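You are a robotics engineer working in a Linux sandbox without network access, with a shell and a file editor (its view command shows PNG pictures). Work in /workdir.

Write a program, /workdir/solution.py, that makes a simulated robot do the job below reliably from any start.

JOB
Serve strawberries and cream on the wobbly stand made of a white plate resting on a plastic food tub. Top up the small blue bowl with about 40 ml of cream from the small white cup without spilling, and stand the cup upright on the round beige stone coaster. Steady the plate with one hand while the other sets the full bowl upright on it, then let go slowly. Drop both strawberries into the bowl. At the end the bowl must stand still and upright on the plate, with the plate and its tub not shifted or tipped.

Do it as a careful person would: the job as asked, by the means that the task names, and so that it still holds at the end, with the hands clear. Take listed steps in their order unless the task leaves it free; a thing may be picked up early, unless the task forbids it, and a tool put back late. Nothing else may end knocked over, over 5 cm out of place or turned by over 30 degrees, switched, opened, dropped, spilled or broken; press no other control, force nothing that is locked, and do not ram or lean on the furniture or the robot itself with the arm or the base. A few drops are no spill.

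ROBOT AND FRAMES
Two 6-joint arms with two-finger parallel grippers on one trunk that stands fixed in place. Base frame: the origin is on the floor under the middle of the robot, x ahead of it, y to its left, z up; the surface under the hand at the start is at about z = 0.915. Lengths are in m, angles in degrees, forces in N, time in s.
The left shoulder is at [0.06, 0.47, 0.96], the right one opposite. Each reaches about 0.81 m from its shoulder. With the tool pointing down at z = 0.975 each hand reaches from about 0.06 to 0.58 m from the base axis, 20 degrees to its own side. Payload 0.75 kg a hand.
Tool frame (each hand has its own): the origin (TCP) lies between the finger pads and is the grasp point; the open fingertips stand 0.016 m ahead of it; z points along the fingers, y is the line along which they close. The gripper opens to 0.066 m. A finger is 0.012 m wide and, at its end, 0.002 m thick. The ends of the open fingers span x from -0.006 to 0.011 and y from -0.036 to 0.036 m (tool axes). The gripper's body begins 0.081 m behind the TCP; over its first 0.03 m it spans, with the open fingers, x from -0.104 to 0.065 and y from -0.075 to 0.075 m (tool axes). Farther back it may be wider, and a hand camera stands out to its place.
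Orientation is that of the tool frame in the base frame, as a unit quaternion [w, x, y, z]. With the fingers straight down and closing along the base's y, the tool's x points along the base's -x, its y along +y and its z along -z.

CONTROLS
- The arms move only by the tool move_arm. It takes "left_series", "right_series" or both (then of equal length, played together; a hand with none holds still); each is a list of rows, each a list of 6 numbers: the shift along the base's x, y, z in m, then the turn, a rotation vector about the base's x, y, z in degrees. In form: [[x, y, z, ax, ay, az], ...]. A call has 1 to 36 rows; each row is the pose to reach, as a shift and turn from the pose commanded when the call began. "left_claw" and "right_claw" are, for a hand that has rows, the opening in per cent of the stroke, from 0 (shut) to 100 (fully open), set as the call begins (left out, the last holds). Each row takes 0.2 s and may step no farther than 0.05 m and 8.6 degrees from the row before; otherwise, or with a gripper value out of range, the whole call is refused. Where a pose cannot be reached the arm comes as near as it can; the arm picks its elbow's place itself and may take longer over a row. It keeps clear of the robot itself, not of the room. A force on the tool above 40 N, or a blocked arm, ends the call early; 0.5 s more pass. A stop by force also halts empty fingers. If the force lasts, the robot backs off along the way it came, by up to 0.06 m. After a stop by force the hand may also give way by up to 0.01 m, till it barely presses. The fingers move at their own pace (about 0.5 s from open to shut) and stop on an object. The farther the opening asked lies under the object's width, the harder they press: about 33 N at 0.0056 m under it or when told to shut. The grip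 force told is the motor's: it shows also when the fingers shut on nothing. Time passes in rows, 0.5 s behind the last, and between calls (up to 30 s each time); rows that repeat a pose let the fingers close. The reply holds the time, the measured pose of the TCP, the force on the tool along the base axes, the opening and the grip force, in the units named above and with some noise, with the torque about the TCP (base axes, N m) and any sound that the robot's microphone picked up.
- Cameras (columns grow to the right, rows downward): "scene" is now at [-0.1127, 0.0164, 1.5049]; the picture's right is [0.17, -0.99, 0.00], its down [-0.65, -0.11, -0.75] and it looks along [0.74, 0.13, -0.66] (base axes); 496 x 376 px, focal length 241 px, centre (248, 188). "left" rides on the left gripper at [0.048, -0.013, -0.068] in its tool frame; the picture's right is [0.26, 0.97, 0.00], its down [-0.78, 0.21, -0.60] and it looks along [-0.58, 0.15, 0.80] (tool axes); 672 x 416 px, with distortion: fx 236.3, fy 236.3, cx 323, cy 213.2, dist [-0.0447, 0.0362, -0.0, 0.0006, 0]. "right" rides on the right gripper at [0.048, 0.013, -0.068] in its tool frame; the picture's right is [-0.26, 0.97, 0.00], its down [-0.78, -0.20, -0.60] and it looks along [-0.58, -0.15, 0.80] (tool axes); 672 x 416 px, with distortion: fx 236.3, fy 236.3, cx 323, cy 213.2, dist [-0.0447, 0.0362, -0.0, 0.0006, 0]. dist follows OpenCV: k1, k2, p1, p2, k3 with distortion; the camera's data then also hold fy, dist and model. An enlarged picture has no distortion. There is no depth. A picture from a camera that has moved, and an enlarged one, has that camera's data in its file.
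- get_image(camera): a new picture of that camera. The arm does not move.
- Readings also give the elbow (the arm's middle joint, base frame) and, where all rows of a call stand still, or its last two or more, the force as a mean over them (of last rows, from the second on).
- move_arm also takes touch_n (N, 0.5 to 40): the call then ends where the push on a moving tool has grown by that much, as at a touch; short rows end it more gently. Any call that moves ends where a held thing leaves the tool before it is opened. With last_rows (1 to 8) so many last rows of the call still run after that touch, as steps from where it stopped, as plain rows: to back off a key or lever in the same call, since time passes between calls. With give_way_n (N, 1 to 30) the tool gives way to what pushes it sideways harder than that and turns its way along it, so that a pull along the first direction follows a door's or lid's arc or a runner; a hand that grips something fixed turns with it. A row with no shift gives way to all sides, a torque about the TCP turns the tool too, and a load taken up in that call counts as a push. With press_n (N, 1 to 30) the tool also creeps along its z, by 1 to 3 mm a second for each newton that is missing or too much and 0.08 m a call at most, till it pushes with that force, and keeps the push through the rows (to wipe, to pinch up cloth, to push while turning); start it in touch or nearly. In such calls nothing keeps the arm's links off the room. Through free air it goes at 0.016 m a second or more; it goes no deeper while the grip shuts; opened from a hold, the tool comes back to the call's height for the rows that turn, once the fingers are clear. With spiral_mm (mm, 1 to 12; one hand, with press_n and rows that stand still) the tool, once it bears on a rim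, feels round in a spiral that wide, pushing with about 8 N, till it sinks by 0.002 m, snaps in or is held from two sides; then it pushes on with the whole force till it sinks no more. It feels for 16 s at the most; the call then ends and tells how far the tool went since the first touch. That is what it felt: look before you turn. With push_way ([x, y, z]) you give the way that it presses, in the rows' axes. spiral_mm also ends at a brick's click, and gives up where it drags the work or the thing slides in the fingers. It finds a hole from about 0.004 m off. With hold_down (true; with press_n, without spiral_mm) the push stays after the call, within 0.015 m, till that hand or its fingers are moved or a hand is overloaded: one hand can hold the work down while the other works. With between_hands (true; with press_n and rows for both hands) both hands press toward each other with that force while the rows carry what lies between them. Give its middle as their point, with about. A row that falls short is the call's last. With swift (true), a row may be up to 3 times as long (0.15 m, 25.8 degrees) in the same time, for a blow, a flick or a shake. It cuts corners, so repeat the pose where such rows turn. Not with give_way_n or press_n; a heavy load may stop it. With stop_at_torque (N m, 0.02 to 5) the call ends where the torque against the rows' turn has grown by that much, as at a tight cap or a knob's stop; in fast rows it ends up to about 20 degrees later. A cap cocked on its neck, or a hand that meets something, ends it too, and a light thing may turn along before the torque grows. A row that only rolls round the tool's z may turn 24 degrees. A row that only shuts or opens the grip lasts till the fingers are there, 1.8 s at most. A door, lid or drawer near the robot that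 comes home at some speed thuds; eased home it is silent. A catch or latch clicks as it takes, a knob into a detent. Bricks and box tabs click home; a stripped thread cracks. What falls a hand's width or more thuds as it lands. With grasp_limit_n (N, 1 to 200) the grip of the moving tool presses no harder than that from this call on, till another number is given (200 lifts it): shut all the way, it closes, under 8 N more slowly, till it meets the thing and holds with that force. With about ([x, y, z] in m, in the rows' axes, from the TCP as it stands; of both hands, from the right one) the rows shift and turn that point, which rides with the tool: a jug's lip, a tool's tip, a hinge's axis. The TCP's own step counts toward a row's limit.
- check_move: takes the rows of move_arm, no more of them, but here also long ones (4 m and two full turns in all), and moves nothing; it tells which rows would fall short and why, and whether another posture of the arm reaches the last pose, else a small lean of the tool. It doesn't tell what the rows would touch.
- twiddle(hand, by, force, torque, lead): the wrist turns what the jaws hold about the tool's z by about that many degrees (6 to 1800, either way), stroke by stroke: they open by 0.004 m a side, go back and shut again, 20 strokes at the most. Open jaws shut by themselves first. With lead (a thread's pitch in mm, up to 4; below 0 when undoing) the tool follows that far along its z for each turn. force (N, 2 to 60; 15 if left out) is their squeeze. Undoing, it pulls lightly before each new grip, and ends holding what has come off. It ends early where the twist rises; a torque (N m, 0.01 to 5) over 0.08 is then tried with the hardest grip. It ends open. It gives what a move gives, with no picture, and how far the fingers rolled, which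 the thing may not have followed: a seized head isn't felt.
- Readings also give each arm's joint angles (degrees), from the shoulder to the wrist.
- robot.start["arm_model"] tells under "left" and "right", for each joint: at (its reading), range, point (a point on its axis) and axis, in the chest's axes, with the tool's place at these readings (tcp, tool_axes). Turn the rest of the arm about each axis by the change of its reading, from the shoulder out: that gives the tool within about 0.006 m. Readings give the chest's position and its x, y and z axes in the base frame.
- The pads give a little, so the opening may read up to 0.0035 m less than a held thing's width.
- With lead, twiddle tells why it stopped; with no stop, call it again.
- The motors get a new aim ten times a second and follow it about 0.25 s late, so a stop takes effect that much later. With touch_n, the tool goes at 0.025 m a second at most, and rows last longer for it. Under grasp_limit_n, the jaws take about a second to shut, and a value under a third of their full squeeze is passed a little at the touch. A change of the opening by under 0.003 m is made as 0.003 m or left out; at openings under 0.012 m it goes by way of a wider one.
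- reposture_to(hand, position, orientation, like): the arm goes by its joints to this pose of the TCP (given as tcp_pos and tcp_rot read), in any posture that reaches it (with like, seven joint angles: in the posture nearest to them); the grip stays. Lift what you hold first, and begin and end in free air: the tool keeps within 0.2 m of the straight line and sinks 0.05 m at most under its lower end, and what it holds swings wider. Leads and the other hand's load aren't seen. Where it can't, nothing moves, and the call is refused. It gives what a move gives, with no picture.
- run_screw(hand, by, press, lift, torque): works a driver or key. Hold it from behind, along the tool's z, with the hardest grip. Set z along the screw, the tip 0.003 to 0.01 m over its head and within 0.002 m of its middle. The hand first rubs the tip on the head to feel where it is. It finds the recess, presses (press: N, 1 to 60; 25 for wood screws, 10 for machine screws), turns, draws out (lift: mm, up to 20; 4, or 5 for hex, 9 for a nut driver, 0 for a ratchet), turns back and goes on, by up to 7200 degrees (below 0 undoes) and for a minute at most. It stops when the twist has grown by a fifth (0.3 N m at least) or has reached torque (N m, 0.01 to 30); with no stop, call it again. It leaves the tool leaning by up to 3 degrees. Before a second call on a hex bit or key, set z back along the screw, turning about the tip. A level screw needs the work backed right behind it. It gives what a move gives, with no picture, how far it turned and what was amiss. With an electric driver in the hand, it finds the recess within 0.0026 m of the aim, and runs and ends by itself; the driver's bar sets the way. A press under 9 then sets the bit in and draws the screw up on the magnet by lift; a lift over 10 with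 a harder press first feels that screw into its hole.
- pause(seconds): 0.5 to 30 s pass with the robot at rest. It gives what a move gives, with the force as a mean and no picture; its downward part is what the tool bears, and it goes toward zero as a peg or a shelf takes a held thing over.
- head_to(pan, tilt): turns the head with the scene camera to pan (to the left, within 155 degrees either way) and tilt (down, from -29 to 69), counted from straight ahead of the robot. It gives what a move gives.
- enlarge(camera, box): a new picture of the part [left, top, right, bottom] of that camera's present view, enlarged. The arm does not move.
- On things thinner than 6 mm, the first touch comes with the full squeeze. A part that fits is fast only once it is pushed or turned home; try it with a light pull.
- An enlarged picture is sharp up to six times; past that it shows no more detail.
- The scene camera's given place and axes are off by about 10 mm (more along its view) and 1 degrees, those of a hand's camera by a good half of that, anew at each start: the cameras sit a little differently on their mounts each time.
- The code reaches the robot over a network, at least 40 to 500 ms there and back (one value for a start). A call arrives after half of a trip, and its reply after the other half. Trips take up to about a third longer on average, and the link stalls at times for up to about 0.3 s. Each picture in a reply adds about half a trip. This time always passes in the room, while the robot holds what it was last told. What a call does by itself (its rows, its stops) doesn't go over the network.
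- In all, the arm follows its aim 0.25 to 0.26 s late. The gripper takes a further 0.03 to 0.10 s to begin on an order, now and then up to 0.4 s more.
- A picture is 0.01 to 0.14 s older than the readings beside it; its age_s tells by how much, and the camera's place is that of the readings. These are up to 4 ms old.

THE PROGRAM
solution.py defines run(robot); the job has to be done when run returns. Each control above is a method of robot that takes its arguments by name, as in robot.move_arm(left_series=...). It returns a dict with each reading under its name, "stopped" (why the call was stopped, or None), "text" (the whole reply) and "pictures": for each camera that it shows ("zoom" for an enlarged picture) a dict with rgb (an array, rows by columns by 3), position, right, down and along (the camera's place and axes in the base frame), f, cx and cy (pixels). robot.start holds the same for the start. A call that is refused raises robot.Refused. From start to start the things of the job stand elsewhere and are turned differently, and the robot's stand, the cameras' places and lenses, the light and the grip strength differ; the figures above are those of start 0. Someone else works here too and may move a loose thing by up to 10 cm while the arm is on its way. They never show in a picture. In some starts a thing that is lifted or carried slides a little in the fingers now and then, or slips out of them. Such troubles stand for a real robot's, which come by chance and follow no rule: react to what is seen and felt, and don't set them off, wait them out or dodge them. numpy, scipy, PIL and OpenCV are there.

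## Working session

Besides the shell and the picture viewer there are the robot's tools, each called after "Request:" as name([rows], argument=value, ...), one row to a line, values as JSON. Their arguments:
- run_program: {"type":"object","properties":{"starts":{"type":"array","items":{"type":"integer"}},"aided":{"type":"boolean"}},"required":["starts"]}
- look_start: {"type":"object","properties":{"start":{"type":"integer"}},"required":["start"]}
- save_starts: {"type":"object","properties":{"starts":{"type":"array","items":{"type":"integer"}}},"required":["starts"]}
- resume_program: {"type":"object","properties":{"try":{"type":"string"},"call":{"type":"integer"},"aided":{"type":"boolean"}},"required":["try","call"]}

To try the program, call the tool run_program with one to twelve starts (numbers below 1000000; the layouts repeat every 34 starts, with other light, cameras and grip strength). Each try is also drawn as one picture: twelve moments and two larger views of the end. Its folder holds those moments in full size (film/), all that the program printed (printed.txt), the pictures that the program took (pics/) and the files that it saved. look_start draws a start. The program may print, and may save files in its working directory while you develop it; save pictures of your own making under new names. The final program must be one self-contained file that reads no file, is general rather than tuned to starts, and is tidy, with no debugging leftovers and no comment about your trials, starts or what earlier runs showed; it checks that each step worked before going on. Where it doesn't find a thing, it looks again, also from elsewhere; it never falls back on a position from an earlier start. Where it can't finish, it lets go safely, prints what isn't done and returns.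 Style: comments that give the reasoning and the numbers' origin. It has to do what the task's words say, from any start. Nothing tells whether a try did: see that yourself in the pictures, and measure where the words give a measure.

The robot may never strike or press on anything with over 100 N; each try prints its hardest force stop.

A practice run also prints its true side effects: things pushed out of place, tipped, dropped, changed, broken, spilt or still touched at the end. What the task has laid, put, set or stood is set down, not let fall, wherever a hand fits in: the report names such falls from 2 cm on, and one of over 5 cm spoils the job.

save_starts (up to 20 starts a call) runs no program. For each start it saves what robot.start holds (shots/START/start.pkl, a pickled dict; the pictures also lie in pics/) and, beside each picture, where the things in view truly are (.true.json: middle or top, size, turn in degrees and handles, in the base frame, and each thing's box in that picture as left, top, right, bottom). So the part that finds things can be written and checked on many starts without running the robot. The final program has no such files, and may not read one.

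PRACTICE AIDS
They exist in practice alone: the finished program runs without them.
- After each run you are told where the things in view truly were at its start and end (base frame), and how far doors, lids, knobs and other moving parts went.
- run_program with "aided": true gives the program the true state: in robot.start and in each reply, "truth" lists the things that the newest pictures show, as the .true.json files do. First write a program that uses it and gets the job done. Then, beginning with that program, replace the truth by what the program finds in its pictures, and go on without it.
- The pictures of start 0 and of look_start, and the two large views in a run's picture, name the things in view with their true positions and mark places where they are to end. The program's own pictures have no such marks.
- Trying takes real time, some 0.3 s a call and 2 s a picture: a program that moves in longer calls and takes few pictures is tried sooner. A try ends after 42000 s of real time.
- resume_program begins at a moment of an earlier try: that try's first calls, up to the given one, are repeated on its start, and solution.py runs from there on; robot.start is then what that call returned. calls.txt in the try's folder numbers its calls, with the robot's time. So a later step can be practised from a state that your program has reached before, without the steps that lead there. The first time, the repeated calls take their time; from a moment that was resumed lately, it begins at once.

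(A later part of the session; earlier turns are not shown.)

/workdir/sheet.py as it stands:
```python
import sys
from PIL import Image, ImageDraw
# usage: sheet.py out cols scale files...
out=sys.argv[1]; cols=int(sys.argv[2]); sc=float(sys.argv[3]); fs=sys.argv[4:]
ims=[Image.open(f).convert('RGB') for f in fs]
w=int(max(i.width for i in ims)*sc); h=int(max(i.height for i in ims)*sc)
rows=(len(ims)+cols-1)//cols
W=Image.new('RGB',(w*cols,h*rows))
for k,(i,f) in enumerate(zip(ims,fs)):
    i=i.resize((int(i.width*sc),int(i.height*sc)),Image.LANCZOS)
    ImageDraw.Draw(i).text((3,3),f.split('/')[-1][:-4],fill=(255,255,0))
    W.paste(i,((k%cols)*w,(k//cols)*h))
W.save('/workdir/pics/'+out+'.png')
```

Request:
run_program(starts=[5,3,12,7,8,9,0,10,14,16,17,25], aided=true)

```text
start 5: the program ran to its end; ended at 409 s after 277 calls; force stops 0; side effects: toothpick cup is still touched; picture: runs/023_start5/film.png
truly, at the start (base frame, m): toothpick cup middle [0.718, -0.394, 0.94], turned -7.0 degrees; meal bowl middle [0.547, -0.28, 0.945], turned 118.0 degrees; sandstone coaster middle [0.67, -0.22, 0.918], turned 90.0 degrees; side plate middle [0.51, -0.09, 0.988], turned 90.0 degrees; hulled strawberry middle [0.47, 0.27, 0.933], turned 90.0 degrees; hulled strawberry middle [0.5, 0.15, 0.933], turned 90.0 degrees; television plug middle [0.405, -0.774, 0.994], turned -180.0 degrees; television middle [0.51, -0.685, 1.093], turned 90.0 degrees; bread roll middle [0.548, 0.48, 0.962]; television cord middle [0.436, -0.642, 0.933]; coupon book middle [0.555, 0.515, 0.937], turned 74.0 degrees; crossword book middle [0.55, 0.485, 0.921], turned 78.0 degrees
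truly, at the end (base frame, m): toothpick cup middle [0.22, -0.397, 0.923], turned 123.0 degrees; meal bowl middle [0.487, -0.25, 0.945], turned 124.0 degrees; sandstone coaster middle [0.67, -0.22, 0.918], turned 90.0 degrees; side plate middle [0.51, -0.09, 0.988], turned 90.0 degrees; hulled strawberry middle [0.47, 0.27, 0.933], turned 90.0 degrees; hulled strawberry middle [0.5, 0.15, 0.933], turned 90.0 degrees; television cord middle [0.436, -0.642, 0.933]; bread roll middle [0.548, 0.48, 0.962]; coupon book middle [0.555, 0.515, 0.937], turned 74.0 degrees; crossword book middle [0.55, 0.485, 0.921], turned 78.0 degrees; food tub middle [0.51, -0.09, 0.945], turned 90.0 degrees; television plug middle [0.405, -0.774, 0.994], turned -180.0 degrees; lid middle [0.51, -0.09, 0.973], turned 90.0 degrees; island linen top drawer middle [0.59, -0.5, 0.735], slid to 0.0 (shut 0.0, open 0.4); television middle [0.51, -0.685, 1.093], turned 90.0 degrees
truly, parts that move: television power button slides from 0 (shut) to 2 (open) mm: -0 at the start, -0 to -0 on the way, -0 at the end; island linen top drawer slides from 0 (shut) to 400 (open) mm: 0 at the start, 0 to 0 on the way, 0 at the end
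INJECT ['stuck_cup']
Poured 39 ml of cream.
Trouble: injected.
Trouble: injected.
Trouble: injected.
Trouble: injected.
Trouble: injected.
Trouble: injected.
Trouble: injected.
Trouble: injected.
Trouble: injected.
Trouble: injected.
Trouble: injected.
Trouble: injected.
Not done: standing the cup on the coaster, setting the bowl on the plate, dropping the first strawberry in, dropping the second strawberry in, checking the result.

start 3: the program ran to its end; ended at 463 s after 267 calls; force stops 0; side effects: none; picture: runs/023_start3/film.png
truly, at the start (base frame, m): toothpick cup middle [0.561, -0.246, 0.94], turned 55.0 degrees; meal bowl middle [0.424, -0.156, 0.945], turned 121.0 degrees; sandstone coaster middle [0.57, -0.12, 0.918], turned 90.0 degrees; side plate middle [0.41, 0.01, 0.988], turned 90.0 degrees; hulled strawberry middle [0.37, 0.37, 0.933], turned 90.0 degrees; hulled strawberry middle [0.4, 0.25, 0.933], turned 90.0 degrees; television plug middle [0.305, -0.673, 0.994], turned -180.0 degrees; television middle [0.41, -0.585, 1.093], turned 90.0 degrees; television cord middle [0.336, -0.541, 0.933]; food tub middle [0.41, 0.01, 0.945], turned 90.0 degrees; soda maker middle [0.473, -0.99, 1.12], turned 90.0 degrees; wrapped straw middle [0.57, 0.19, 0.918], turned 82.0 degrees
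truly, at the end (base frame, m): toothpick cup middle [0.583, -0.119, 0.947], turned 102.0 degrees; meal bowl middle [0.413, 0.015, 1.013], turned 164.0 degrees; sandstone coaster middle [0.57, -0.12, 0.918], turned 90.0 degrees; side plate middle [0.41, 0.012, 0.988], turned 90.0 degrees; hulled strawberry middle [0.402, 0.032, 1.017], turned 97.0 degrees; hulled strawberry middle [0.432, 0.012, 1.011], turned -17.0 degrees; television middle [0.41, -0.585, 1.093], turned 90.0 degrees; television plug middle [0.305, -0.673, 0.994], turned -180.0 degrees; television cord middle [0.336, -0.541, 0.933]; bread roll middle [0.448, 0.58, 0.962]; crossword book middle [0.45, 0.585, 0.921], turned 78.0 degrees; coupon book middle [0.455, 0.615, 0.937], turned 74.0 degrees
truly, parts that move: television power button slides from 0 (shut) to 2 (open) mm: -0 at the start, -0 to -0 on the way, -0 at the end; island linen top drawer slides from 0 (shut) to 400 (open) mm: 0 at the start, 0 to 0 on the way, 0 at the end; island pan drawer slides from 0 (shut) to 400 (open) mm: 0 at the start, 0 to 0 on the way, 0 at the end
INJECT ['swivel_bowl']
Poured 40 ml of cream.
Trouble: the bowl has slid in the fingers.
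The strawberries and cream are served.

start 12: the program ran to its end; ended at 523 s after 340 calls; force stops 0; side effects: meal cup is still touched; picture: runs/023_start12/film.png
truly, at the start (base frame, m): toothpick cup middle [0.589, -0.252, 0.94], turned -54.0 degrees; meal bowl middle [0.401, -0.124, 0.945], turned 178.0 degrees; sandstone coaster middle [0.57, -0.12, 0.918], turned 90.0 degrees; side plate middle [0.41, 0.01, 0.988], turned 90.0 degrees; hulled strawberry middle [0.37, 0.37, 0.933], turned 90.0 degrees; hulled strawberry middle [0.4, 0.25, 0.933], turned 90.0 degrees; television plug middle [0.305, -0.673, 0.994], turned -180.0 degrees; television middle [0.412, -0.585, 1.093], turned 90.0 degrees; bread roll middle [0.448, 0.58, 0.962]; television cord middle [0.336, -0.542, 0.933]; crossword book middle [0.45, 0.585, 0.921], turned 78.0 degrees; coupon book middle [0.455, 0.615, 0.937], turned 74.0 degrees; soda maker middle [0.473, -0.99, 1.12], turned 90.0 degrees
truly, at the end (base frame, m): toothpick cup middle [0.573, -0.119, 0.947], turned 14.0 degrees; meal bowl middle [0.219, -0.265, 0.93], turned 150.0 degrees; sandstone coaster middle [0.57, -0.12, 0.918], turned 90.0 degrees; side plate middle [0.41, 0.01, 0.988], turned 90.0 degrees; hulled strawberry middle [0.37, 0.37, 0.933], turned 90.0 degrees; hulled strawberry middle [0.4, 0.25, 0.933], turned 90.0 degrees; bread roll middle [0.448, 0.58, 0.962]; lid middle [0.41, 0.01, 0.973], turned 90.0 degrees; food tub middle [0.41, 0.01, 0.945], turned 90.0 degrees; television cord middle [0.336, -0.542, 0.933]; crossword book middle [0.45, 0.585, 0.921], turned 78.0 degrees; coupon book middle [0.455, 0.615, 0.937], turned 74.0 degrees; island linen top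 drawer middle [0.491, -0.4, 0.735], slid to 0.0 (shut 0.0, open 0.4); television middle [0.412, -0.585, 1.093], turned 90.0 degrees; fish oil bottle middle [0.52, -0.54, 0.96], turned 90.0 degrees
truly, parts that move: television power button slides from 0 (shut) to 2 (open) mm: -0 at the start, -0 to -0 on the way, -0 at the end; island linen top drawer slides from 0 (shut) to 400 (open) mm: 0 at the start, 0 to 0 on the way, 0 at the end; island pan drawer slides from 0 (shut) to 400 (open) mm: 0 at the start, 0 to 0 on the way, 0 at the end
INJECT ['stuck_bowl']
Poured 40 ml of cream.
Trouble: injected.
Trouble: injected.
Trouble: injected.
Trouble: injected.
Trouble: injected.
Trouble: injected.
Trouble: injected.
Trouble: injected.
Trouble: injected.
Trouble: injected.
Trouble: injected.
Trouble: injected.
Not done: setting the bowl on the plate, dropping the first strawberry in, dropping the second strawberry in, checking the result.

start 7: the program ran to its end; ended at 627 s after 340 calls; force stops 0; side effects: none; picture: runs/023_start7/film.png
truly, at the start (base frame, m): toothpick cup middle [0.651, -0.343, 0.94], turned -21.0 degrees; meal bowl middle [0.442, -0.31, 0.945], turned 129.0 degrees; sandstone coaster middle [0.67, -0.22, 0.918], turned 90.0 degrees; side plate middle [0.51, -0.09, 0.988], turned 90.0 degrees; hulled strawberry middle [0.47, 0.27, 0.933], turned 90.0 degrees; hulled strawberry middle [0.5, 0.15, 0.933], turned 90.0 degrees; lid middle [0.51, -0.09, 0.973], turned 90.0 degrees; bread roll middle [0.548, 0.48, 0.962]; television power button middle [0.51, -0.394, 1.005], slid to -0.0 (shut 0.0, open 0.002); food tub middle [0.51, -0.09, 0.945], turned 90.0 degrees; coupon book middle [0.555, 0.515,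 0.937], turned 74.0 degrees; crossword book middle [0.55, 0.485, 0.921], turned 78.0 degrees
truly, at the end (base frame, m): toothpick cup middle [0.672, -0.219, 0.947], turned 52.0 degrees; meal bowl middle [0.508, -0.086, 1.013], turned 140.0 degrees; sandstone coaster middle [0.67, -0.22, 0.918], turned 90.0 degrees; side plate middle [0.509, -0.089, 0.988], turned 90.0 degrees; hulled strawberry middle [0.502, -0.066, 1.017], turned 78.0 degrees; hulled strawberry middle [0.522, -0.1, 1.012], turned -71.0 degrees; television cord middle [0.436, -0.642, 0.933]; television middle [0.51, -0.685, 1.093], turned 90.0 degrees; bread roll middle [0.548, 0.48, 0.962]; coupon book middle [0.555, 0.515, 0.937], turned 74.0 degrees; crossword book middle [0.55, 0.485, 0.921], turned 78.0 degrees
truly, parts that move: television power button slides from 0 (shut) to 2 (open) mm: -0 at the start, -0 to -0 on the way, -0 at the end; island linen top drawer slides from 0 (shut) to 400 (open) mm: 0 at the start, 0 to 0 on the way, 0 at the end; island pan drawer slides from 0 (shut) to 400 (open) mm: 0 at the start, 0 to 0 on the way, 0 at the end
INJECT ['cup_high']
Trouble: the cup has slid in the fingers.
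Trouble: the cup has slid in the fingers.
Trouble: the cup has slid in the fingers.
Poured 42 ml of cream.
The strawberries and cream are served.

start 8: the program ran to its end; ended at 474 s after 262 calls; force stops 0; side effects: none; picture: runs/023_start8/film.png
truly, at the start (base frame, m): toothpick cup middle [0.589, -0.407, 0.94], turned 42.0 degrees; meal bowl middle [0.435, -0.265, 0.945], turned 142.0 degrees; sandstone coaster middle [0.57, -0.22, 0.918], turned 90.0 degrees; side plate middle [0.41, -0.09, 0.988], turned 90.0 degrees; hulled strawberry middle [0.37, 0.27, 0.933], turned 90.0 degrees; hulled strawberry middle [0.4, 0.15, 0.933], turned 90.0 degrees; bread roll middle [0.448, 0.48, 0.962]; coupon book middle [0.455, 0.515, 0.937], turned 74.0 degrees; crossword book middle [0.45, 0.485, 0.921], turned 78.0 degrees; food tub middle [0.41, -0.09, 0.945], turned 90.0 degrees
truly, at the end (base frame, m): toothpick cup middle [0.584, -0.22, 0.947], turned 111.0 degrees; meal bowl middle [0.409, -0.087, 1.013], turned 153.0 degrees; sandstone coaster middle [0.57, -0.22, 0.918], turned 90.0 degrees; side plate middle [0.41, -0.089, 0.988], turned 90.0 degrees; hulled strawberry middle [0.414, -0.107, 1.016], turned 53.0 degrees; hulled strawberry middle [0.4, -0.074, 1.017], turned 46.0 degrees; television middle [0.41, -0.685, 1.093], turned 90.0 degrees; television cord middle [0.336, -0.641, 0.933]; television power button middle [0.41, -0.394, 1.005], slid to -0.0 (shut 0.0, open 0.002); bread roll middle [0.448, 0.48, 0.962]; television plug middle [0.305, -0.773, 0.994], turned -180.0 degrees; coupon book middle [0.455, 0.515, 0.937], turned 74.0 degrees; crossword book middle [0.45, 0.485, 0.921], turned 78.0 degrees
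truly, parts that move: television power button slides from 0 (shut) to 2 (open) mm: -0 at the start, -0 to -0 on the way, -0 at the end; island linen top drawer slides from 0 (shut) to 400 (open) mm: 0 at the start, 0 to 0 on the way, 0 at the end; remote power button slides from 0 (shut) to 2 (open) mm: -0 at the start, -0 to -0 on the way, -0 at the end; island pan drawer slides from 0 (shut) to 400 (open) mm: 0 at the start, 0 to 0 on the way, 0 at the end
INJECT ['bowl_high']
Poured 39 ml of cream.
Trouble: the bowl has slid in the fingers.
The strawberries and cream are served.

start 9: the program ran to its end; ended at 423 s after 243 calls; force stops 0; side effects: none; picture: runs/023_start9/film.png
truly, at the start (base frame, m): toothpick cup middle [0.6, -0.34, 0.94], turned -22.0 degrees; meal bowl middle [0.42, -0.296, 0.945], turned 103.0 degrees; sandstone coaster middle [0.67, -0.22, 0.918], turned 90.0 degrees; side plate middle [0.51, -0.09, 0.988], turned 90.0 degrees; hulled strawberry middle [0.47, 0.27, 0.933], turned 90.0 degrees; hulled strawberry middle [0.5, 0.15, 0.933], turned 90.0 degrees; bread roll middle [0.548, 0.48, 0.962]; television power button middle [0.51, -0.394, 1.005], slid to -0.0 (shut 0.0, open 0.002); coupon book middle [0.555, 0.515, 0.937], turned 74.0 degrees; food tub middle [0.51, -0.09, 0.945], turned 90.0 degrees; crossword book middle [0.55, 0.485, 0.921], turned 78.0 degrees
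truly, at the end (base frame, m): toothpick cup middle [0.671, -0.221, 0.947], turned 61.0 degrees; meal bowl middle [0.51, -0.088, 1.013], turned 126.0 degrees; sandstone coaster middle [0.67, -0.22, 0.918], turned 90.0 degrees; side plate middle [0.509, -0.089, 0.988], turned 90.0 degrees; hulled strawberry middle [0.492, -0.086, 1.017], turned 75.0 degrees; hulled strawberry middle [0.528, -0.093, 1.012], turned 0.0 degrees; television cord middle [0.436, -0.642, 0.933]; television middle [0.51, -0.685, 1.093], turned 90.0 degrees; bread roll middle [0.548, 0.48, 0.962]; coupon book middle [0.555, 0.515, 0.937], turned 74.0 degrees; crossword book middle [0.55, 0.485, 0.921], turned 78.0 degrees
truly, parts that move: television power button slides from 0 (shut) to 2 (open) mm: -0 at the start, -0 to -0 on the way, -0 at the end; island linen top drawer slides from 0 (shut) to 400 (open) mm: 0 at the start, 0 to 0 on the way, 0 at the end; island pan drawer slides from 0 (shut) to 400 (open) mm: 0 at the start, 0 to 0 on the way, 0 at the end
INJECT ['stop_in_pour']
Trouble: injected stop.
Poured 40 ml of cream.
The strawberries and cream are served.

start 0: the program ran to its end; ended at 376 s after 214 calls; force stops 0; side effects: none; picture: runs/023_start0/film.png
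truly, at the start (base frame, m): toothpick cup middle [0.597, -0.238, 0.94], turned 39.0 degrees; meal bowl middle [0.44, -0.226, 0.945], turned -167.0 degrees; sandstone coaster middle [0.57, -0.12, 0.918], turned 90.0 degrees; side plate middle [0.41, 0.01, 0.988], turned 90.0 degrees; hulled strawberry middle [0.37, 0.37, 0.933], turned 90.0 degrees; hulled strawberry middle [0.4, 0.25, 0.933], turned 90.0 degrees; television power button middle [0.41, -0.294, 1.005], slid to -0.0 (shut 0.0, open 0.002); food tub middle [0.41, 0.01, 0.945], turned 90.0 degrees; wrapped straw middle [0.57, 0.19, 0.918], turned 82.0 degrees
truly, at the end (base frame, m): toothpick cup middle [0.573, -0.12, 0.947], turned 84.0 degrees; meal bowl middle [0.415, 0.016, 1.013], turned -87.0 degrees; sandstone coaster middle [0.57, -0.12, 0.918], turned 90.0 degrees; side plate middle [0.411, 0.011, 0.988], turned 90.0 degrees; hulled strawberry middle [0.405, 0.032, 1.017], turned 64.0 degrees; hulled strawberry middle [0.433, 0.015, 1.017], turned 19.0 degrees; television middle [0.41, -0.585, 1.093], turned 90.0 degrees; television plug middle [0.305, -0.673, 0.994], turned -180.0 degrees; television cord middle [0.336, -0.541, 0.933]; bread roll middle [0.448, 0.58, 0.962]; crossword book middle [0.45, 0.585, 0.921], turned 78.0 degrees; coupon book middle [0.455, 0.615, 0.937], turned 74.0 degrees; television power button middle [0.41, -0.294, 1.005], slid to -0.0 (shut 0.0, open 0.002)
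truly, parts that move: television power button slides from 0 (shut) to 2 (open) mm: -0 at the start, -0 to -0 on the way, -0 at the end; island linen top drawer slides from 0 (shut) to 400 (open) mm: 0 at the start, 0 to 0 on the way, 0 at the end; island pan drawer slides from 0 (shut) to 400 (open) mm: 0 at the start, 0 to 0 on the way, 0 at the end
INJECT []
Poured 43 ml of cream.
The strawberries and cream are served.

start 10: the program ran to its end; ended at 456 s after 221 calls; force stops 0; side effects: none; picture: runs/023_start10/film.png
truly, at the start (base frame, m): toothpick cup middle [0.67, -0.317, 0.94], turned 10.0 degrees; meal bowl middle [0.378, -0.173, 0.945], turned 13.0 degrees; sandstone coaster middle [0.62, -0.17, 0.918], turned 90.0 degrees; side plate middle [0.46, -0.04, 0.988], turned 90.0 degrees; hulled strawberry middle [0.42, 0.32, 0.933], turned 90.0 degrees; hulled strawberry middle [0.45, 0.2, 0.933], turned 90.0 degrees; television plug middle [0.355, -0.724, 0.994], turned -180.0 degrees; television middle [0.46, -0.635, 1.093], turned 90.0 degrees; bread roll middle [0.498, 0.53, 0.962]; television cord middle [0.386, -0.592, 0.933]; coupon book middle [0.505, 0.565, 0.937], turned 74.0 degrees; crossword book middle [0.5, 0.535, 0.921], turned 78.0 degrees; soda maker middle [0.522, -1.04, 1.12], turned 90.0 degrees
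truly, at the end (base frame, m): toothpick cup middle [0.621, -0.17, 0.947], turned 70.0 degrees; meal bowl middle [0.459, -0.038, 1.013], turned 15.0 degrees; sandstone coaster middle [0.62, -0.17, 0.918], turned 90.0 degrees; side plate middle [0.46, -0.039, 0.988], turned 90.0 degrees; hulled strawberry middle [0.462, -0.057, 1.017], turned 75.0 degrees; hulled strawberry middle [0.451, -0.024, 1.017], turned 63.0 degrees; television middle [0.46, -0.635, 1.093], turned 90.0 degrees; television cord middle [0.386, -0.592, 0.933]; television plug middle [0.355, -0.724, 0.994], turned -180.0 degrees; bread roll middle [0.498, 0.53, 0.962]; coupon book middle [0.505, 0.565, 0.937], turned 74.0 degrees; crossword book middle [0.5, 0.535, 0.921], turned 78.0 degrees
truly, parts that move: television power button slides from 0 (shut) to 2 (open) mm: -0 at the start, -0 to -0 on the way, -0 at the end; island linen top drawer slides from 0 (shut) to 400 (open) mm: 0 at the start, 0 to 0 on the way, 0 at the end; island pan drawer slides from 0 (shut) to 400 (open) mm: 0 at the start, 0 to 0 on the way, 0 at the end
INJECT []
Poured 40 ml of cream.
The strawberries and cream are served.

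start 14: the program ran to its end; ended at 394 s after 222 calls; force stops 0; side effects: none; picture: runs/023_start14/film.png
truly, at the start (base frame, m): toothpick cup middle [0.598, -0.3, 0.94], turned 40.0 degrees; meal bowl middle [0.415, -0.278, 0.945], turned 177.0 degrees; sandstone coaster middle [0.57, -0.17, 0.918], turned 90.0 degrees; side plate middle [0.41, -0.04, 0.988], turned 90.0 degrees; hulled strawberry middle [0.37, 0.32, 0.933], turned 90.0 degrees; hulled strawberry middle [0.4, 0.2, 0.933], turned 90.0 degrees; television plug middle [0.305, -0.723, 0.994], turned -180.0 degrees; television middle [0.409, -0.636, 1.093], turned 90.0 degrees; bread roll middle [0.448, 0.53, 0.962]; television cord middle [0.336, -0.592, 0.933]; coupon book middle [0.455, 0.565, 0.937], turned 74.0 degrees; crossword book middle [0.45, 0.535, 0.921], turned 78.0 degrees; soda maker middle [0.473, -1.04, 1.12], turned 90.0 degrees
truly, at the end (base frame, m): toothpick cup middle [0.578, -0.177, 0.947], turned 92.0 degrees; meal bowl middle [0.413, -0.035, 1.013], turned -108.0 degrees; sandstone coaster middle [0.57, -0.17, 0.918], turned 90.0 degrees; side plate middle [0.41, -0.039, 0.988], turned 90.0 degrees; hulled strawberry middle [0.404, -0.018, 1.017], turned 12.0 degrees; hulled strawberry middle [0.413, -0.05, 1.016], turned 84.0 degrees; television middle [0.409, -0.636, 1.093], turned 90.0 degrees; television cord middle [0.336, -0.592, 0.933]; television plug middle [0.305, -0.723, 0.994], turned -180.0 degrees; bread roll middle [0.448, 0.53, 0.962]; coupon book middle [0.455, 0.565, 0.937], turned 74.0 degrees; crossword book middle [0.45, 0.535, 0.921], turned 78.0 degrees
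truly, parts that move: television power button slides from 0 (shut) to 2 (open) mm: -0 at the start, -0 to -0 on the way, -0 at the end; island linen top drawer slides from 0 (shut) to 400 (open) mm: 0 at the start, 0 to 0 on the way, 0 at the end; island pan drawer slides from 0 (shut) to 400 (open) mm: 0 at the start, 0 to 0 on the way, 0 at the end
INJECT []
Poured 40 ml of cream.
The strawberries and cream are served.

start 16: the program ran to its end; ended at 421 s after 216 calls; force stops 0; side effects: none; picture: runs/023_start16/film.png
truly, at the start (base frame, m): toothpick cup middle [0.581, -0.221, 0.94], turned 24.0 degrees; meal bowl middle [0.302, -0.12, 0.945], turned 88.0 degrees; sandstone coaster middle [0.57, -0.12, 0.918], turned 90.0 degrees; side plate middle [0.41, 0.01, 0.988], turned 90.0 degrees; hulled strawberry middle [0.37, 0.37, 0.933], turned 90.0 degrees; hulled strawberry middle [0.4, 0.25, 0.933], turned 90.0 degrees; bread roll middle [0.448, 0.58, 0.962]; lid middle [0.41, 0.01, 0.973], turned 90.0 degrees; food tub middle [0.41, 0.01, 0.945], turned 90.0 degrees; crossword book middle [0.45, 0.585, 0.921], turned 78.0 degrees; coupon book middle [0.455, 0.615, 0.937], turned 74.0 degrees
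truly, at the end (base frame, m): toothpick cup middle [0.572, -0.119, 0.947], turned 71.0 degrees; meal bowl middle [0.412, 0.012, 1.013], turned 89.0 degrees; sandstone coaster middle [0.57, -0.12, 0.918], turned 90.0 degrees; side plate middle [0.411, 0.01, 0.988], turned 90.0 degrees; hulled strawberry middle [0.401, 0.025, 1.017], turned 75.0 degrees; hulled strawberry middle [0.431, 0.006, 1.017], turned -21.0 degrees; television middle [0.41, -0.585, 1.093], turned 90.0 degrees; television plug middle [0.305, -0.674, 0.994], turned -180.0 degrees; television cord middle [0.336, -0.542, 0.933]; bread roll middle [0.448, 0.58, 0.962]; crossword book middle [0.45, 0.585, 0.921], turned 78.0 degrees; coupon book middle [0.455, 0.615, 0.937], turned 74.0 degrees
truly, parts that move: television power button slides from 0 (shut) to 2 (open) mm: -0 at the start, -0 to -0 on the way, -0 at the end; island linen top drawer slides from 0 (shut) to 400 (open) mm: 0 at the start, 0 to 0 on the way, 0 at the end; island pan drawer slides from 0 (shut) to 400 (open) mm: 0 at the start, 0 to 0 on the way, 0 at the end
INJECT []
Poured 40 ml of cream.
The strawberries and cream are served.

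start 17: the program ran to its end; ended at 435 s after 230 calls; force stops 0; side effects: none; picture: runs/023_start17/film.png
truly, at the start (base frame, m): toothpick cup middle [0.628, -0.326, 0.94], turned 0.0 degrees; meal bowl middle [0.514, -0.252, 0.945], turned 36.0 degrees; sandstone coaster middle [0.67, -0.22, 0.918], turned 90.0 degrees; side plate middle [0.51, -0.09, 0.988], turned 90.0 degrees; hulled strawberry middle [0.47, 0.27, 0.933], turned 90.0 degrees; hulled strawberry middle [0.5, 0.15, 0.933], turned 90.0 degrees; television plug middle [0.405, -0.774, 0.994], turned -180.0 degrees; television middle [0.51, -0.685, 1.093], turned 90.0 degrees; bread roll middle [0.548, 0.48, 0.962]; television cord middle [0.436, -0.642, 0.933]; coupon book middle [0.555, 0.515, 0.937], turned 74.0 degrees; crossword book middle [0.55, 0.485, 0.921], turned 78.0 degrees
truly, at the end (base frame, m): toothpick cup middle [0.673, -0.219, 0.947], turned 79.0 degrees; meal bowl middle [0.513, -0.085, 1.013], turned 64.0 degrees; sandstone coaster middle [0.67, -0.22, 0.918], turned 90.0 degrees; side plate middle [0.51, -0.09, 0.988], turned 91.0 degrees; hulled strawberry middle [0.502, -0.071, 1.016], turned 62.0 degrees; hulled strawberry middle [0.526, -0.094, 1.012], turned 14.0 degrees; television cord middle [0.436, -0.642, 0.933]; television middle [0.51, -0.685, 1.093], turned 90.0 degrees; bread roll middle [0.548, 0.48, 0.962]; coupon book middle [0.555, 0.515, 0.937], turned 74.0 degrees; crossword book middle [0.55, 0.485, 0.921], turned 78.0 degrees
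truly, parts that move: television power button slides from 0 (shut) to 2 (open) mm: -0 at the start, -0 to -0 on the way, -0 at the end; island linen top drawer slides from 0 (shut) to 400 (open) mm: 0 at the start, 0 to 0 on the way, 0 at the end; island pan drawer slides from 0 (shut) to 400 (open) mm: 0 at the start, 0 to 0 on the way, 0 at the end
INJECT []
Poured 39 ml of cream.
The strawberries and cream are served.

start 25: the program ran to its end; ended at 507 s after 294 calls; force stops 0; side effects: none; picture: runs/023_start25/film.png
truly, at the start (base frame, m): toothpick cup middle [0.597, -0.433, 0.94], turned -36.0 degrees; meal bowl middle [0.297, -0.18, 0.945], turned 88.0 degrees; sandstone coaster middle [0.57, -0.22, 0.918], turned 90.0 degrees; side plate middle [0.41, -0.09, 0.988], turned 90.0 degrees; hulled strawberry middle [0.37, 0.27, 0.933], turned 90.0 degrees; hulled strawberry middle [0.4, 0.15, 0.933], turned 90.0 degrees; television middle [0.408, -0.687, 1.093], turned 90.0 degrees; television plug middle [0.305, -0.773, 0.994], turned -180.0 degrees; bread roll middle [0.448, 0.48, 0.962]; television cord middle [0.335, -0.642, 0.933]; coupon book middle [0.455, 0.515, 0.937], turned 74.0 degrees; crossword book middle [0.45, 0.485, 0.921], turned 78.0 degrees
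truly, at the end (base frame, m): toothpick cup middle [0.542, -0.404, 0.94], turned -29.0 degrees; meal bowl middle [0.297, -0.18, 0.945], turned 88.0 degrees; sandstone coaster middle [0.57, -0.22, 0.918], turned 90.0 degrees; side plate middle [0.41, -0.09, 0.988], turned 90.0 degrees; hulled strawberry middle [0.37, 0.27, 0.933], turned 90.0 degrees; hulled strawberry middle [0.4, 0.15, 0.933], turned 90.0 degrees; back scratcher middle [0.685, -0.483, 0.94], turned 91.0 degrees; lid middle [0.52, -0.64, 1.001], turned 90.0 degrees; fish oil bottle middle [0.52, -0.64, 0.96], turned 90.0 degrees; island linen top drawer middle [0.491, -0.5, 0.735], slid to 0.0 (shut 0.0, open 0.4); lid middle [0.41, -0.09, 0.973], turned 90.0 degrees; bread roll middle [0.448, 0.48, 0.962]; food tub middle [0.41, -0.09, 0.945], turned 90.0 degrees; coupon book middle [0.455, 0.515, 0.937], turned 74.0 degrees; lid middle [0.485, -0.7, 1.001], turned 90.0 degrees; lid middle [0.625, -0.685, 1.001], turned 110.0 degrees
truly, parts that move: television power button slides from 0 (shut) to 2 (open) mm: -0 at the start, -0 to -0 on the way, -0 at the end; island linen top drawer slides from 0 (shut) to 400 (open) mm: 0 at the start, 0 to 0 on the way, 0 at the end; remote power button slides from 0 (shut) to 2 (open) mm: -0 at the start, -0 to -0 on the way, -0 at the end
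INJECT []
Poured 40 ml of cream.
Trouble: the right camera does not show the coaster where it was.
Trouble: the right camera does not show the coaster where it was.
Trouble: the right camera does not show the coaster where it was.
Trouble: the cup finds no support.
Trouble: the right camera does not show the coaster where it was.
Trouble: the right camera does not show the coaster where it was.
Trouble: the cup finds no support.
Trouble: the cup finds no support.
Trouble: the cup finds no support.
Trouble: the cup finds no support.
Trouble: the cup finds no support.
Trouble: the cup finds no support.
Not done: standing the cup on the coaster, setting the bowl on the plate, dropping the first strawberry in, dropping the second strawberry in, checking the result.
```

```bash
cd /workdir; grep -n "stand_cup" runs/023_start25/log.txt | head -3; awk '/== stand_cup/{f=1} f' runs/023_start25/log.txt | cut -c1-190 | head -130
```

```text
98:[ 118.4 c66] == stand_cup (real 547)
134:[ 140.4 c80] == stand_cup (real 655)
171:[ 161.2 c94] == stand_cup (real 750)
[ 118.4 c66] == stand_cup (real 547)
[ 118.4 c66] == take_cup (real 547)
[ 118.4 c66] == put_cup_on_coaster (real 547)
[ 118.4 c66] == set_down right coaster   (real 547)
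[ 118.4 c66]     pick merit -0.60
[ 124.1 c67]       truth toothpick cup [ 471. -229. 1103.] tilt 2
[ 129.1 c68]       truth toothpick cup [ 579. -230.  989.] tilt 2
[ 129.1 c68]     travel r to [ 590.6 -217.5  999.7] [ 7. 39.] q [ 32.  17.  92. -42.  29.  55.] miss [ 0.5  1.1 -0.1] learnt [[0.2, 0.1], [-0.1, -0.0]]
[ 129.1 c69]       truth toothpick cup [ 580. -230.  990.] tilt 2
[ 129.1 c69]   f027 review_coast sup 0.88 seen 0.58 exp 0.58 score 0.17/0.17 chi 1 d [-0.6  0.1  1.6] 
[ 129.1 c70]   f028 fit_load sup 0.99 seen 0.68 exp 0.68 score 0.23/0.07 chi 1 d [-3.2  0.3  1. ] [ 0.7 -0.7 -0.8]
[ 129.1 c70]     load 0.0551 slid 1.8 firm True [28.7 -0.2 19.3] foot [ 588.3 -216.5  965.9] axis [ 1.  -1.3]
[ 129.1 c71]       truth toothpick cup [ 580. -229.  990.] tilt 2
[ 129.1 c71]   f029 sight_coast sup 0.59 seen 0.22 exp 0.12 score 0.03/0.00 chi 5 d [ 3.6  8.4 -1. ] [ 1.4  0.8  0.4  1.1 -3.6  2. ]
[ 129.1 c71] TROUBLE in sight the right camera does not show the coaster where it was
[ 129.1 c71] == take_stock (real 601)
[ 132.5 c73]   f030 fit_load sup 0.98 seen 0.68 exp 0.68 score 0.22/0.22 chi 0 d [0.  0.  0.1] [ 0.   0.2 -0. ]
[ 132.5 c73]     load 0.0551 slid 1.8 firm True [28.7 -0.2 19.3] foot [ 589.1 -216.2  966.5] axis [ 0.9 -1.4]
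[ 134.2 c74]       truth toothpick cup [ 579. -231.  989.] tilt 2
[ 134.2 c74]     line r to [ 590.6 -217.5 1001.5] [ 7. 39.] miss [ 0.5 -0.4 -1.9] [-0.   0.2 -0.2]
[ 134.2 c74] == tuck left (real 620)
[ 134.2 c74] == stand_aside right coaster  (real 620)
[ 134.2 c74]     pick merit -0.52
[ 140.4 c75]       truth toothpick cup [ 628. -230. 1087.] tilt 2
[ 140.4 c75]     travel r to [ 641.1 -217.8 1099.4] [ 7. 39.] q [ 29.  23.  65. -23.  46.  31.] miss [-0.5  1.4 -1.2] learnt [[0.1, 0.0], [-0.2, -0.0]]
[ 140.4 c76]   f031 locate_plate sup 0.91 seen 1.00 exp 1.00 score 0.35/0.35 chi 0 d [-0.2  0.1  0.2] 
[ 140.4 c76]     located plate True [420.  -80.1 978. ] vs truth [10.   9.9]
[ 140.4 c77]       truth toothpick cup [ 628. -230. 1088.] tilt 2
[ 140.4 c77]   f032 locate_coast sup 0.86 seen 0.82 exp 0.81 score 0.25/0.25 chi 1 d [-0.1  0.1  1.9] 
[ 140.4 c77]     located coaster True [ 585.  -208.3  915. ] vs truth [15.  11.7]
[ 140.4 c78]   f033 locate_bowl sup 0.94 seen 1.00 exp 1.00 score 0.34/0.34 chi 0 d [ 0.  -0.1  1.1] 
[ 140.4 c78]     located bowl True [ 308.6 -171.8  915. ] vs truth [11.6  8.2]
[ 140.4 c79]   f034 locate_straw sup 0.93 seen 1.00 exp 1.00 score 0.35/0.35 chi 0 d [-0.1  0.  -1. ] 
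[ 140.4 c79]     located strawberry True [410.6 161.6 915. ] vs truth [10.6 11.6]
[ 140.4 c80]   f035 locate_straw sup 0.93 seen 1.00 exp 1.00 score 0.35/0.35 chi 0 d [ 0.1 -0.  -0.9] 
[ 140.4 c80]     located strawberry True [378.5 281.9 915. ] vs truth [ 8.5 11.9]
[ 140.4 c80] == stand_cup (real 655)
[ 140.4 c80] == take_cup (real 655)
[ 140.4 c80] == put_cup_on_coaster (real 655)
[ 140.4 c80] == set_down right coaster   (real 655)
[ 140.4 c80]     pick merit -0.66
[ 144.3 c81]       truth toothpick cup [ 630. -231. 1086.] tilt 1
[ 144.3 c81]     line r to [ 640.6 -216.4 1098.2] [ 6. 39.] miss [ 1.7 -0.6 -1.9] [-0.1  0.  -0. ]
[ 150.0 c82]       truth toothpick cup [ 581. -231.  992.] tilt 1
[ 150.0 c82]     travel r to [ 593.2 -216.6 1001.5] [ 6. 39.] q [ 33.  17.  92. -45.  30.  57.] miss [-0.8 -0.7  0.8] learnt [[-0.1, 0.0], [-0.1, 0.0]]
[ 150.0 c83]   f036 review_coast sup 0.86 seen 0.59 exp 0.58 score 0.18/0.18 chi 0 d [-0.2 -0.   1.3] 
[ 150.0 c84]   f037 fit_load sup 0.99 seen 0.68 exp 0.68 score 0.23/0.22 chi 0 d [-0.1  0.1 -0.3] [ 0.1  1.  -0.1]
[ 150.0 c84]     load 0.0551 slid 1.8 firm True [28.7 -0.2 19.3] foot [ 589.9 -218.4  968. ] axis [ 0.1 -0.1]
[ 150.0 c85]   f038 sight_coast sup 0.55 seen 0.24 exp 0.13 score 0.03/0.00 chi 4 d [ 4.2  7.  -1.3] [ 1.2  0.8  0.3  1.6 -3.9  1.8]
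[ 150.0 c85] TROUBLE in sight the right camera does not show the coaster where it was
[ 150.0 c85] == take_stock (real 698)
[ 153.7 c86]       truth toothpick cup [ 581. -231.  991.] tilt 1
[ 153.7 c87]   f039 fit_load sup 0.99 seen 0.68 exp 0.68 score 0.23/0.23 chi 0 d [-0.  0.  0.] [ 0.1  0.1 -0.1]
[ 153.7 c87]     load 0.0551 slid 1.8 firm True [28.7 -0.2 19.3] foot [ 589.6 -218.9  967.1] axis [ 0.2 -0.1]
[ 155.3 c88]       truth toothpick cup [ 582. -231.  992.] tilt 0
[ 155.3 c88]     line r to [ 593.2 -216.6 1003.3] [ 6. 39.] miss [ 0.1 -0.1 -1.1] [-0.3 -0.   0.4]
[ 155.3 c88] == tuck left (real 721)
[ 155.3 c88] == stand_aside right coaster  (real 721)
[ 155.3 c88]     pick merit -0.60
[ 161.2 c89]       truth toothpick cup [ 580. -276. 1090.] tilt 1
[ 161.2 c89]     travel r to [ 593.2 -266.7 1099.5] [-8. 39.] q [ 32.  13.  80. -40.  51.  54.] miss [0.4 3.5 1.1] learnt [[-0.1, 0.1], [-0.2, 0.0]]
[ 161.2 c90]   f040 locate_plate sup 0.91 seen 1.00 exp 1.00 score 0.35/0.35 chi 0 d [-0.1  0.   0.4] 
[ 161.2 c90]     located plate True [419.9 -80.  978. ] vs truth [ 9.9 10. ]
[ 161.2 c91]       truth toothpick cup [ 581. -276. 1090.] tilt 1
[ 161.2 c91]   f041 locate_coast sup 0.84 seen 0.82 exp 0.81 score 0.24/0.24 chi 1 d [-0.3  0.1  2. ] 
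[ 161.2 c91]     located coaster True [ 584.7 -208.1  915. ] vs truth [14.7 11.9]
[ 161.2 c92]   f042 locate_bowl sup 0.96 seen 1.00 exp 1.00 score 0.34/0.34 chi 0 d [-0.   0.   1.1] 
[ 161.2 c92]     located bowl True [ 308.5 -171.8  915. ] vs truth [11.5  8.2]
[ 161.2 c93]   f043 locate_straw sup 0.95 seen 1.00 exp 1.00 score 0.37/0.36 chi 0 d [-0.1  0.1 -1. ] 
[ 161.2 c93]     located strawberry True [410.5 161.7 915. ] vs truth [10.5 11.7]
[ 161.2 c94]       truth toothpick cup [ 581. -276. 1091.] tilt 1
[ 161.2 c94]   f044 locate_straw sup 0.91 seen 1.00 exp 1.00 score 0.35/0.35 chi 0 d [-0.1 -0.1 -0.9] 
[ 161.2 c94]     located strawberry True [378.5 281.8 915. ] vs truth [ 8.5 11.8]
[ 161.2 c94] == stand_cup (real 750)
[ 161.2 c94] == take_cup (real 750)
[ 161.2 c94] == put_cup_on_coaster (real 750)
[ 161.2 c94] == set_down right coaster   (real 750)
[ 161.2 c94]     pick merit -0.65
[ 169.3 c95]       truth toothpick cup [ 587. -222.  991.] tilt 0
[ 169.3 c95]     travel r to [ 598.2 -206.6 1001.5] [14. 39.] q [ 31.  18.  92. -35.  24.  43.] miss [ 0.1 -1.6  0.1] learnt [[-0.1, 0.1], [-0.1, -0.1]]
[ 169.3 c96]   f045 review_coast sup 0.82 seen 0.58 exp 0.58 score 0.17/0.17 chi 0 d [-0.1  0.   1.4] 
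[ 169.3 c97]   f046 fit_load sup 1.00 seen 0.69 exp 0.68 score 0.24/0.24 chi 0 d [-0.   0.1 -0.1] [ 0.3 -0.1 -0.3]
[ 169.3 c97]     load 0.0551 slid 1.8 firm True [28.7 -0.2 19.3] foot [ 596.4 -210.   967.3] axis [-0.2  0.2]
[ 169.3 c98]   f047 sight_coast sup 0.50 seen 0.43 exp 0.14 score 0.06/0.00 chi 11 d [-3.8 16.4 -1.4] [ 2.6  1.   0.7  4.2 -6.4  4.3]
[ 169.3 c98] TROUBLE in sight the right camera does not show the coaster where it was
[ 169.3 c98] == take_stock (real 782)
[ 172.8 c99]       truth toothpick cup [ 587. -223.  990.] tilt 0
[ 172.8 c100]   f048 fit_load sup 0.99 seen 0.69 exp 0.68 score 0.23/0.23 chi 0 d [-0.1  0.1 -0.1] [ 0.2 -0.2 -0.2]
[ 172.8 c100]     load 0.0551 slid 1.8 firm True [28.7 -0.2 19.3] foot [ 596.  -210.5  966.3] axis [-0.1  0.3]
[ 174.5 c101]       truth toothpick cup [ 587. -221.  990.] tilt 0
[ 174.5 c101]     line r to [ 598.2 -206.6 1003.3] [14. 39.] miss [-0.3 -0.9 -2.9] [-0.3  0.   0.2]
[ 174.5 c101] == tuck left (real 798)
[ 174.5 c101] == stand_aside right coaster  (real 798)
[ 174.5 c101]     pick merit -0.63
[ 181.0 c102]       truth toothpick cup [ 537. -172. 1150.] tilt 1
[ 181.0 c102]     travel r to [ 547.9 -157.5 1159.4] [14. 39.] q [ 40.  13.  69. -25.  53.  32.] miss [ 0.9 -1.2  1.3] learnt [[-0.1, -0.1], [-0.1, -0.1]]
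[ 181.0 c103]   f049 locate_plate sup 0.94 seen 1.00 exp 1.00 score 0.36/0.36 chi 0 d [-0.1 -0.   0.5] 
[ 181.0 c103]     located plate True [419.9 -80.1 978. ] vs truth [9.9 9.9]
[ 181.0 c104]   f050 locate_coast sup 0.82 seen 0.82 exp 0.81 score 0.24/0.24 chi 1 d [ 0.4 -0.1  1.8] 
[ 181.0 c104]     located coaster True [ 585.1 -208.2  915. ] vs truth [15.1 11.8]
[ 181.0 c105]       truth toothpick cup [ 537. -172. 1151.] tilt 1
[ 181.0 c105]   f051 locate_bowl sup 0.93 seen 1.00 exp 1.00 score 0.33/0.33 chi 0 d [-0.   0.   1.2] 
[ 181.0 c105]     located bowl True [ 308.5 -171.7  915. ] vs truth [11.5  8.3]
[ 181.0 c106]   f052 locate_straw sup 0.91 seen 1.00 exp 1.00 score 0.35/0.35 chi 0 d [ 0.1 -0.1 -1. ] 
[ 181.0 c106]     located strawberry True [410.7 161.6 915. ] vs truth [10.7 11.6]
[ 181.0 c107]   f053 locate_straw sup 0.93 seen 1.00 exp 1.00 score 0.36/0.36 chi 0 d [ 0.   0.  -0.9] 
[ 181.0 c107]     located strawberry True [378.5 281.9 915. ] vs truth [ 8.5 11.9]
[ 181.0 c107] == stand_cup (real 835)
[ 181.0 c107] == take_cup (real 835)
[ 181.0 c107] == put_cup_on_coaster (real 835)
[ 181.0 c107] == set_down right coaster   (real 835)
[ 181.0 c107]     pick merit -0.85
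[ 189.3 c108]       truth toothpick cup [ 570. -230.  992.] tilt 0
[ 189.3 c108]     travel r to [ 582.1 -216.2 1001.5] [14. 39.] q [ 31.  15.  97. -37.  23.  44.] miss [-1.2  0.3  0.5] learnt [[-0.1, -0.0], [-0.1, -0.1]]
[ 189.3 c109]       truth toothpick cup [ 570. -230.  991.] tilt 0
[ 189.3 c109]   f054 review_coast sup 0.78 seen 0.51 exp 0.50 score 0.14/0.14 chi 0 d [-0.  -0.   0.8] 
[ 189.3 c110]       truth toothpick cup [ 569. -230.  991.] tilt 0
[ 189.3 c110]   f055 fit_load sup 0.98 seen 0.69 exp 0.68 score 0.22/0.22 chi 0 d [-0.   0.1 -0. ] [ 0.2  0.2 -0.2]
[ 189.3 c110]     load 0.0551 slid 1.8 firm True [28.7 -0.2 19.3] foot [ 578.6 -217.7  967.8] axis [0.1 0.2]
[ 189.3 c111]   f056 sight_coast sup 0.61 seen 0.42 exp 0.14 score 0.08/0.00 chi 14 d [-24.   23.4  -1.9] [ 3.6  0.9  1.3  0.9 -8.3  1.1]
[ 189.3 c111]     r error [-7.4 26.5 -2.1] [ 3.9  1.   1.3  1.7 -7.4 -1.6] tcp [ 540.8 -140.2  997.9] [24. 35.]
[ 196.3 c112]       truth toothpick cup [ 600. -307.  973.] tilt 5
[ 196.3 c112]     line r to [ 582.1 -216.2  978.5] [14. 39.] miss [-0.1  0.5  0.1] [ 0.3 -0.2  0.1]
[ 196.3 c113]   f057 fit_load sup 0.98 seen 0.68 exp 0.68 score 0.24/0.24 chi 0 d [-0.1  0.1 -0.1] [ 0.1  0.1 -0.1]
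[ 196.3 c113]     load 0.0551 slid 1.8 firm True [28.7 -0.2 19.3] foot [ 579.7 -217.   944.7] axis [-0.3 -0.2]
[ 196.3 c114]   f058 sight_coast sup 0.33 seen 0.31 exp 0.21 score 0.02/0.00 chi 22 d [22.2 15.7 -8.9] [ 0.8  1.  -0.6  2.4  3.1 -4.6]
[ 196.3 c114] TROUBLE in sight the right camera does not show the coaster where it was
[ 200.1 c115]       truth toothpick cup [ 602. -310.  961.] tilt 5
[ 200.1 c115]     line r to [ 582.1 -216.2  964.5] [14. 39.] miss [ 0.  -0.7  0.8] [-0.1 -0.2  0.1]
[ 202.0 c116]       truth toothpick cup [ 602. -310.  957.] tilt 6
```

View /workdir/runs/023_start25/film.png

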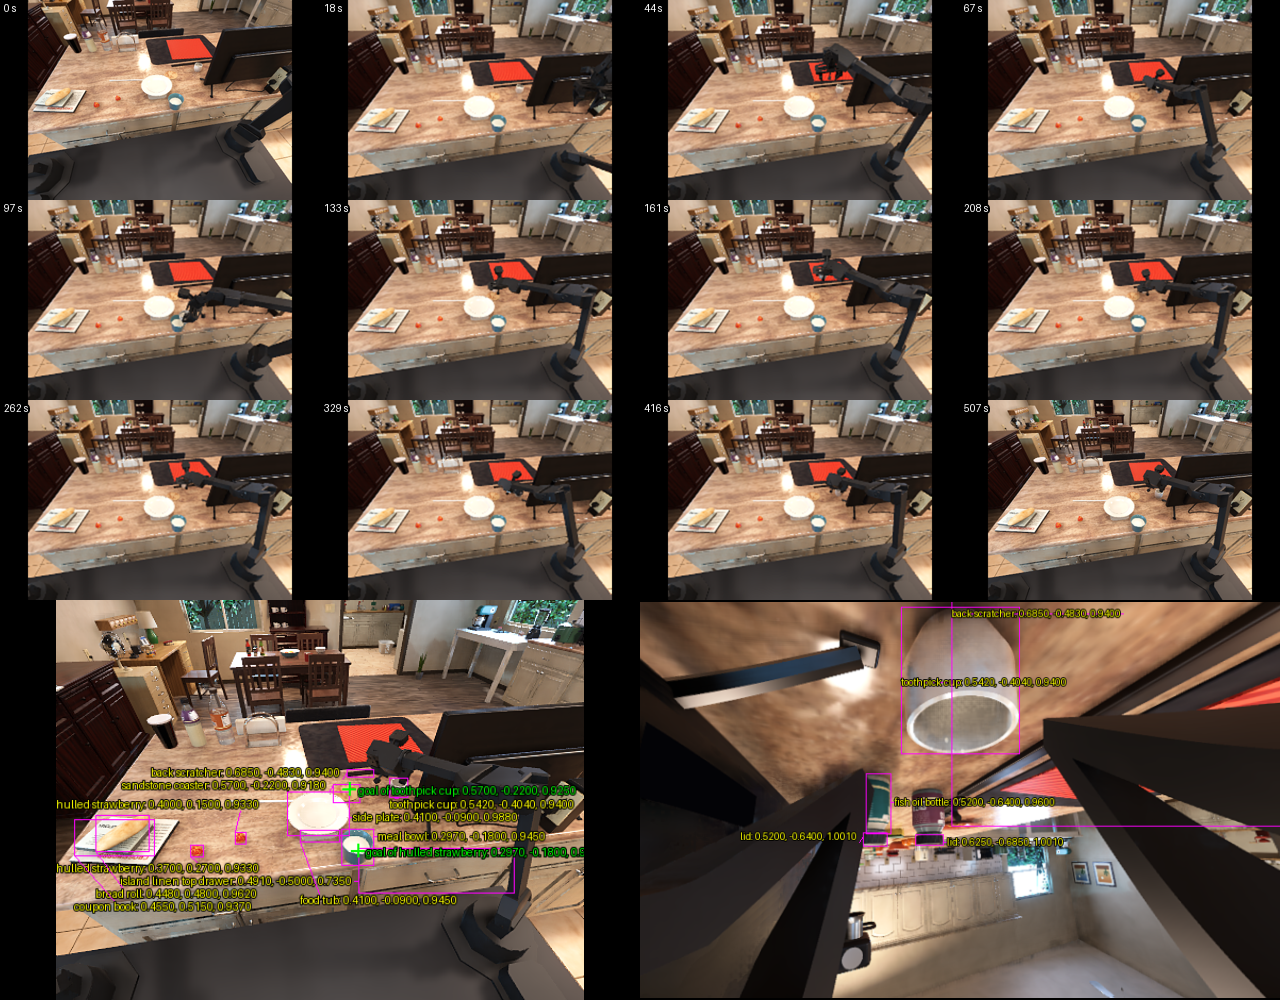

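```bash
cd /workdir && python3 sheet.py s25 2 1 runs/023_start25/f029_* runs/023_start25/f047_* runs/023_start25/f056_* runs/023_start25/f058_* && grep -h "sight_coast" runs/0{17,19,22,23}_start*/log.txt | awk '{for(i=1;i<=NF;i++) if($i=="sup") print $(i+1), $(i+3), $(i+5), $(i+7), $(i+9)}' | sort -k3 -n | head -70 | column -c 200
```

```text
bash: column: command not found
```

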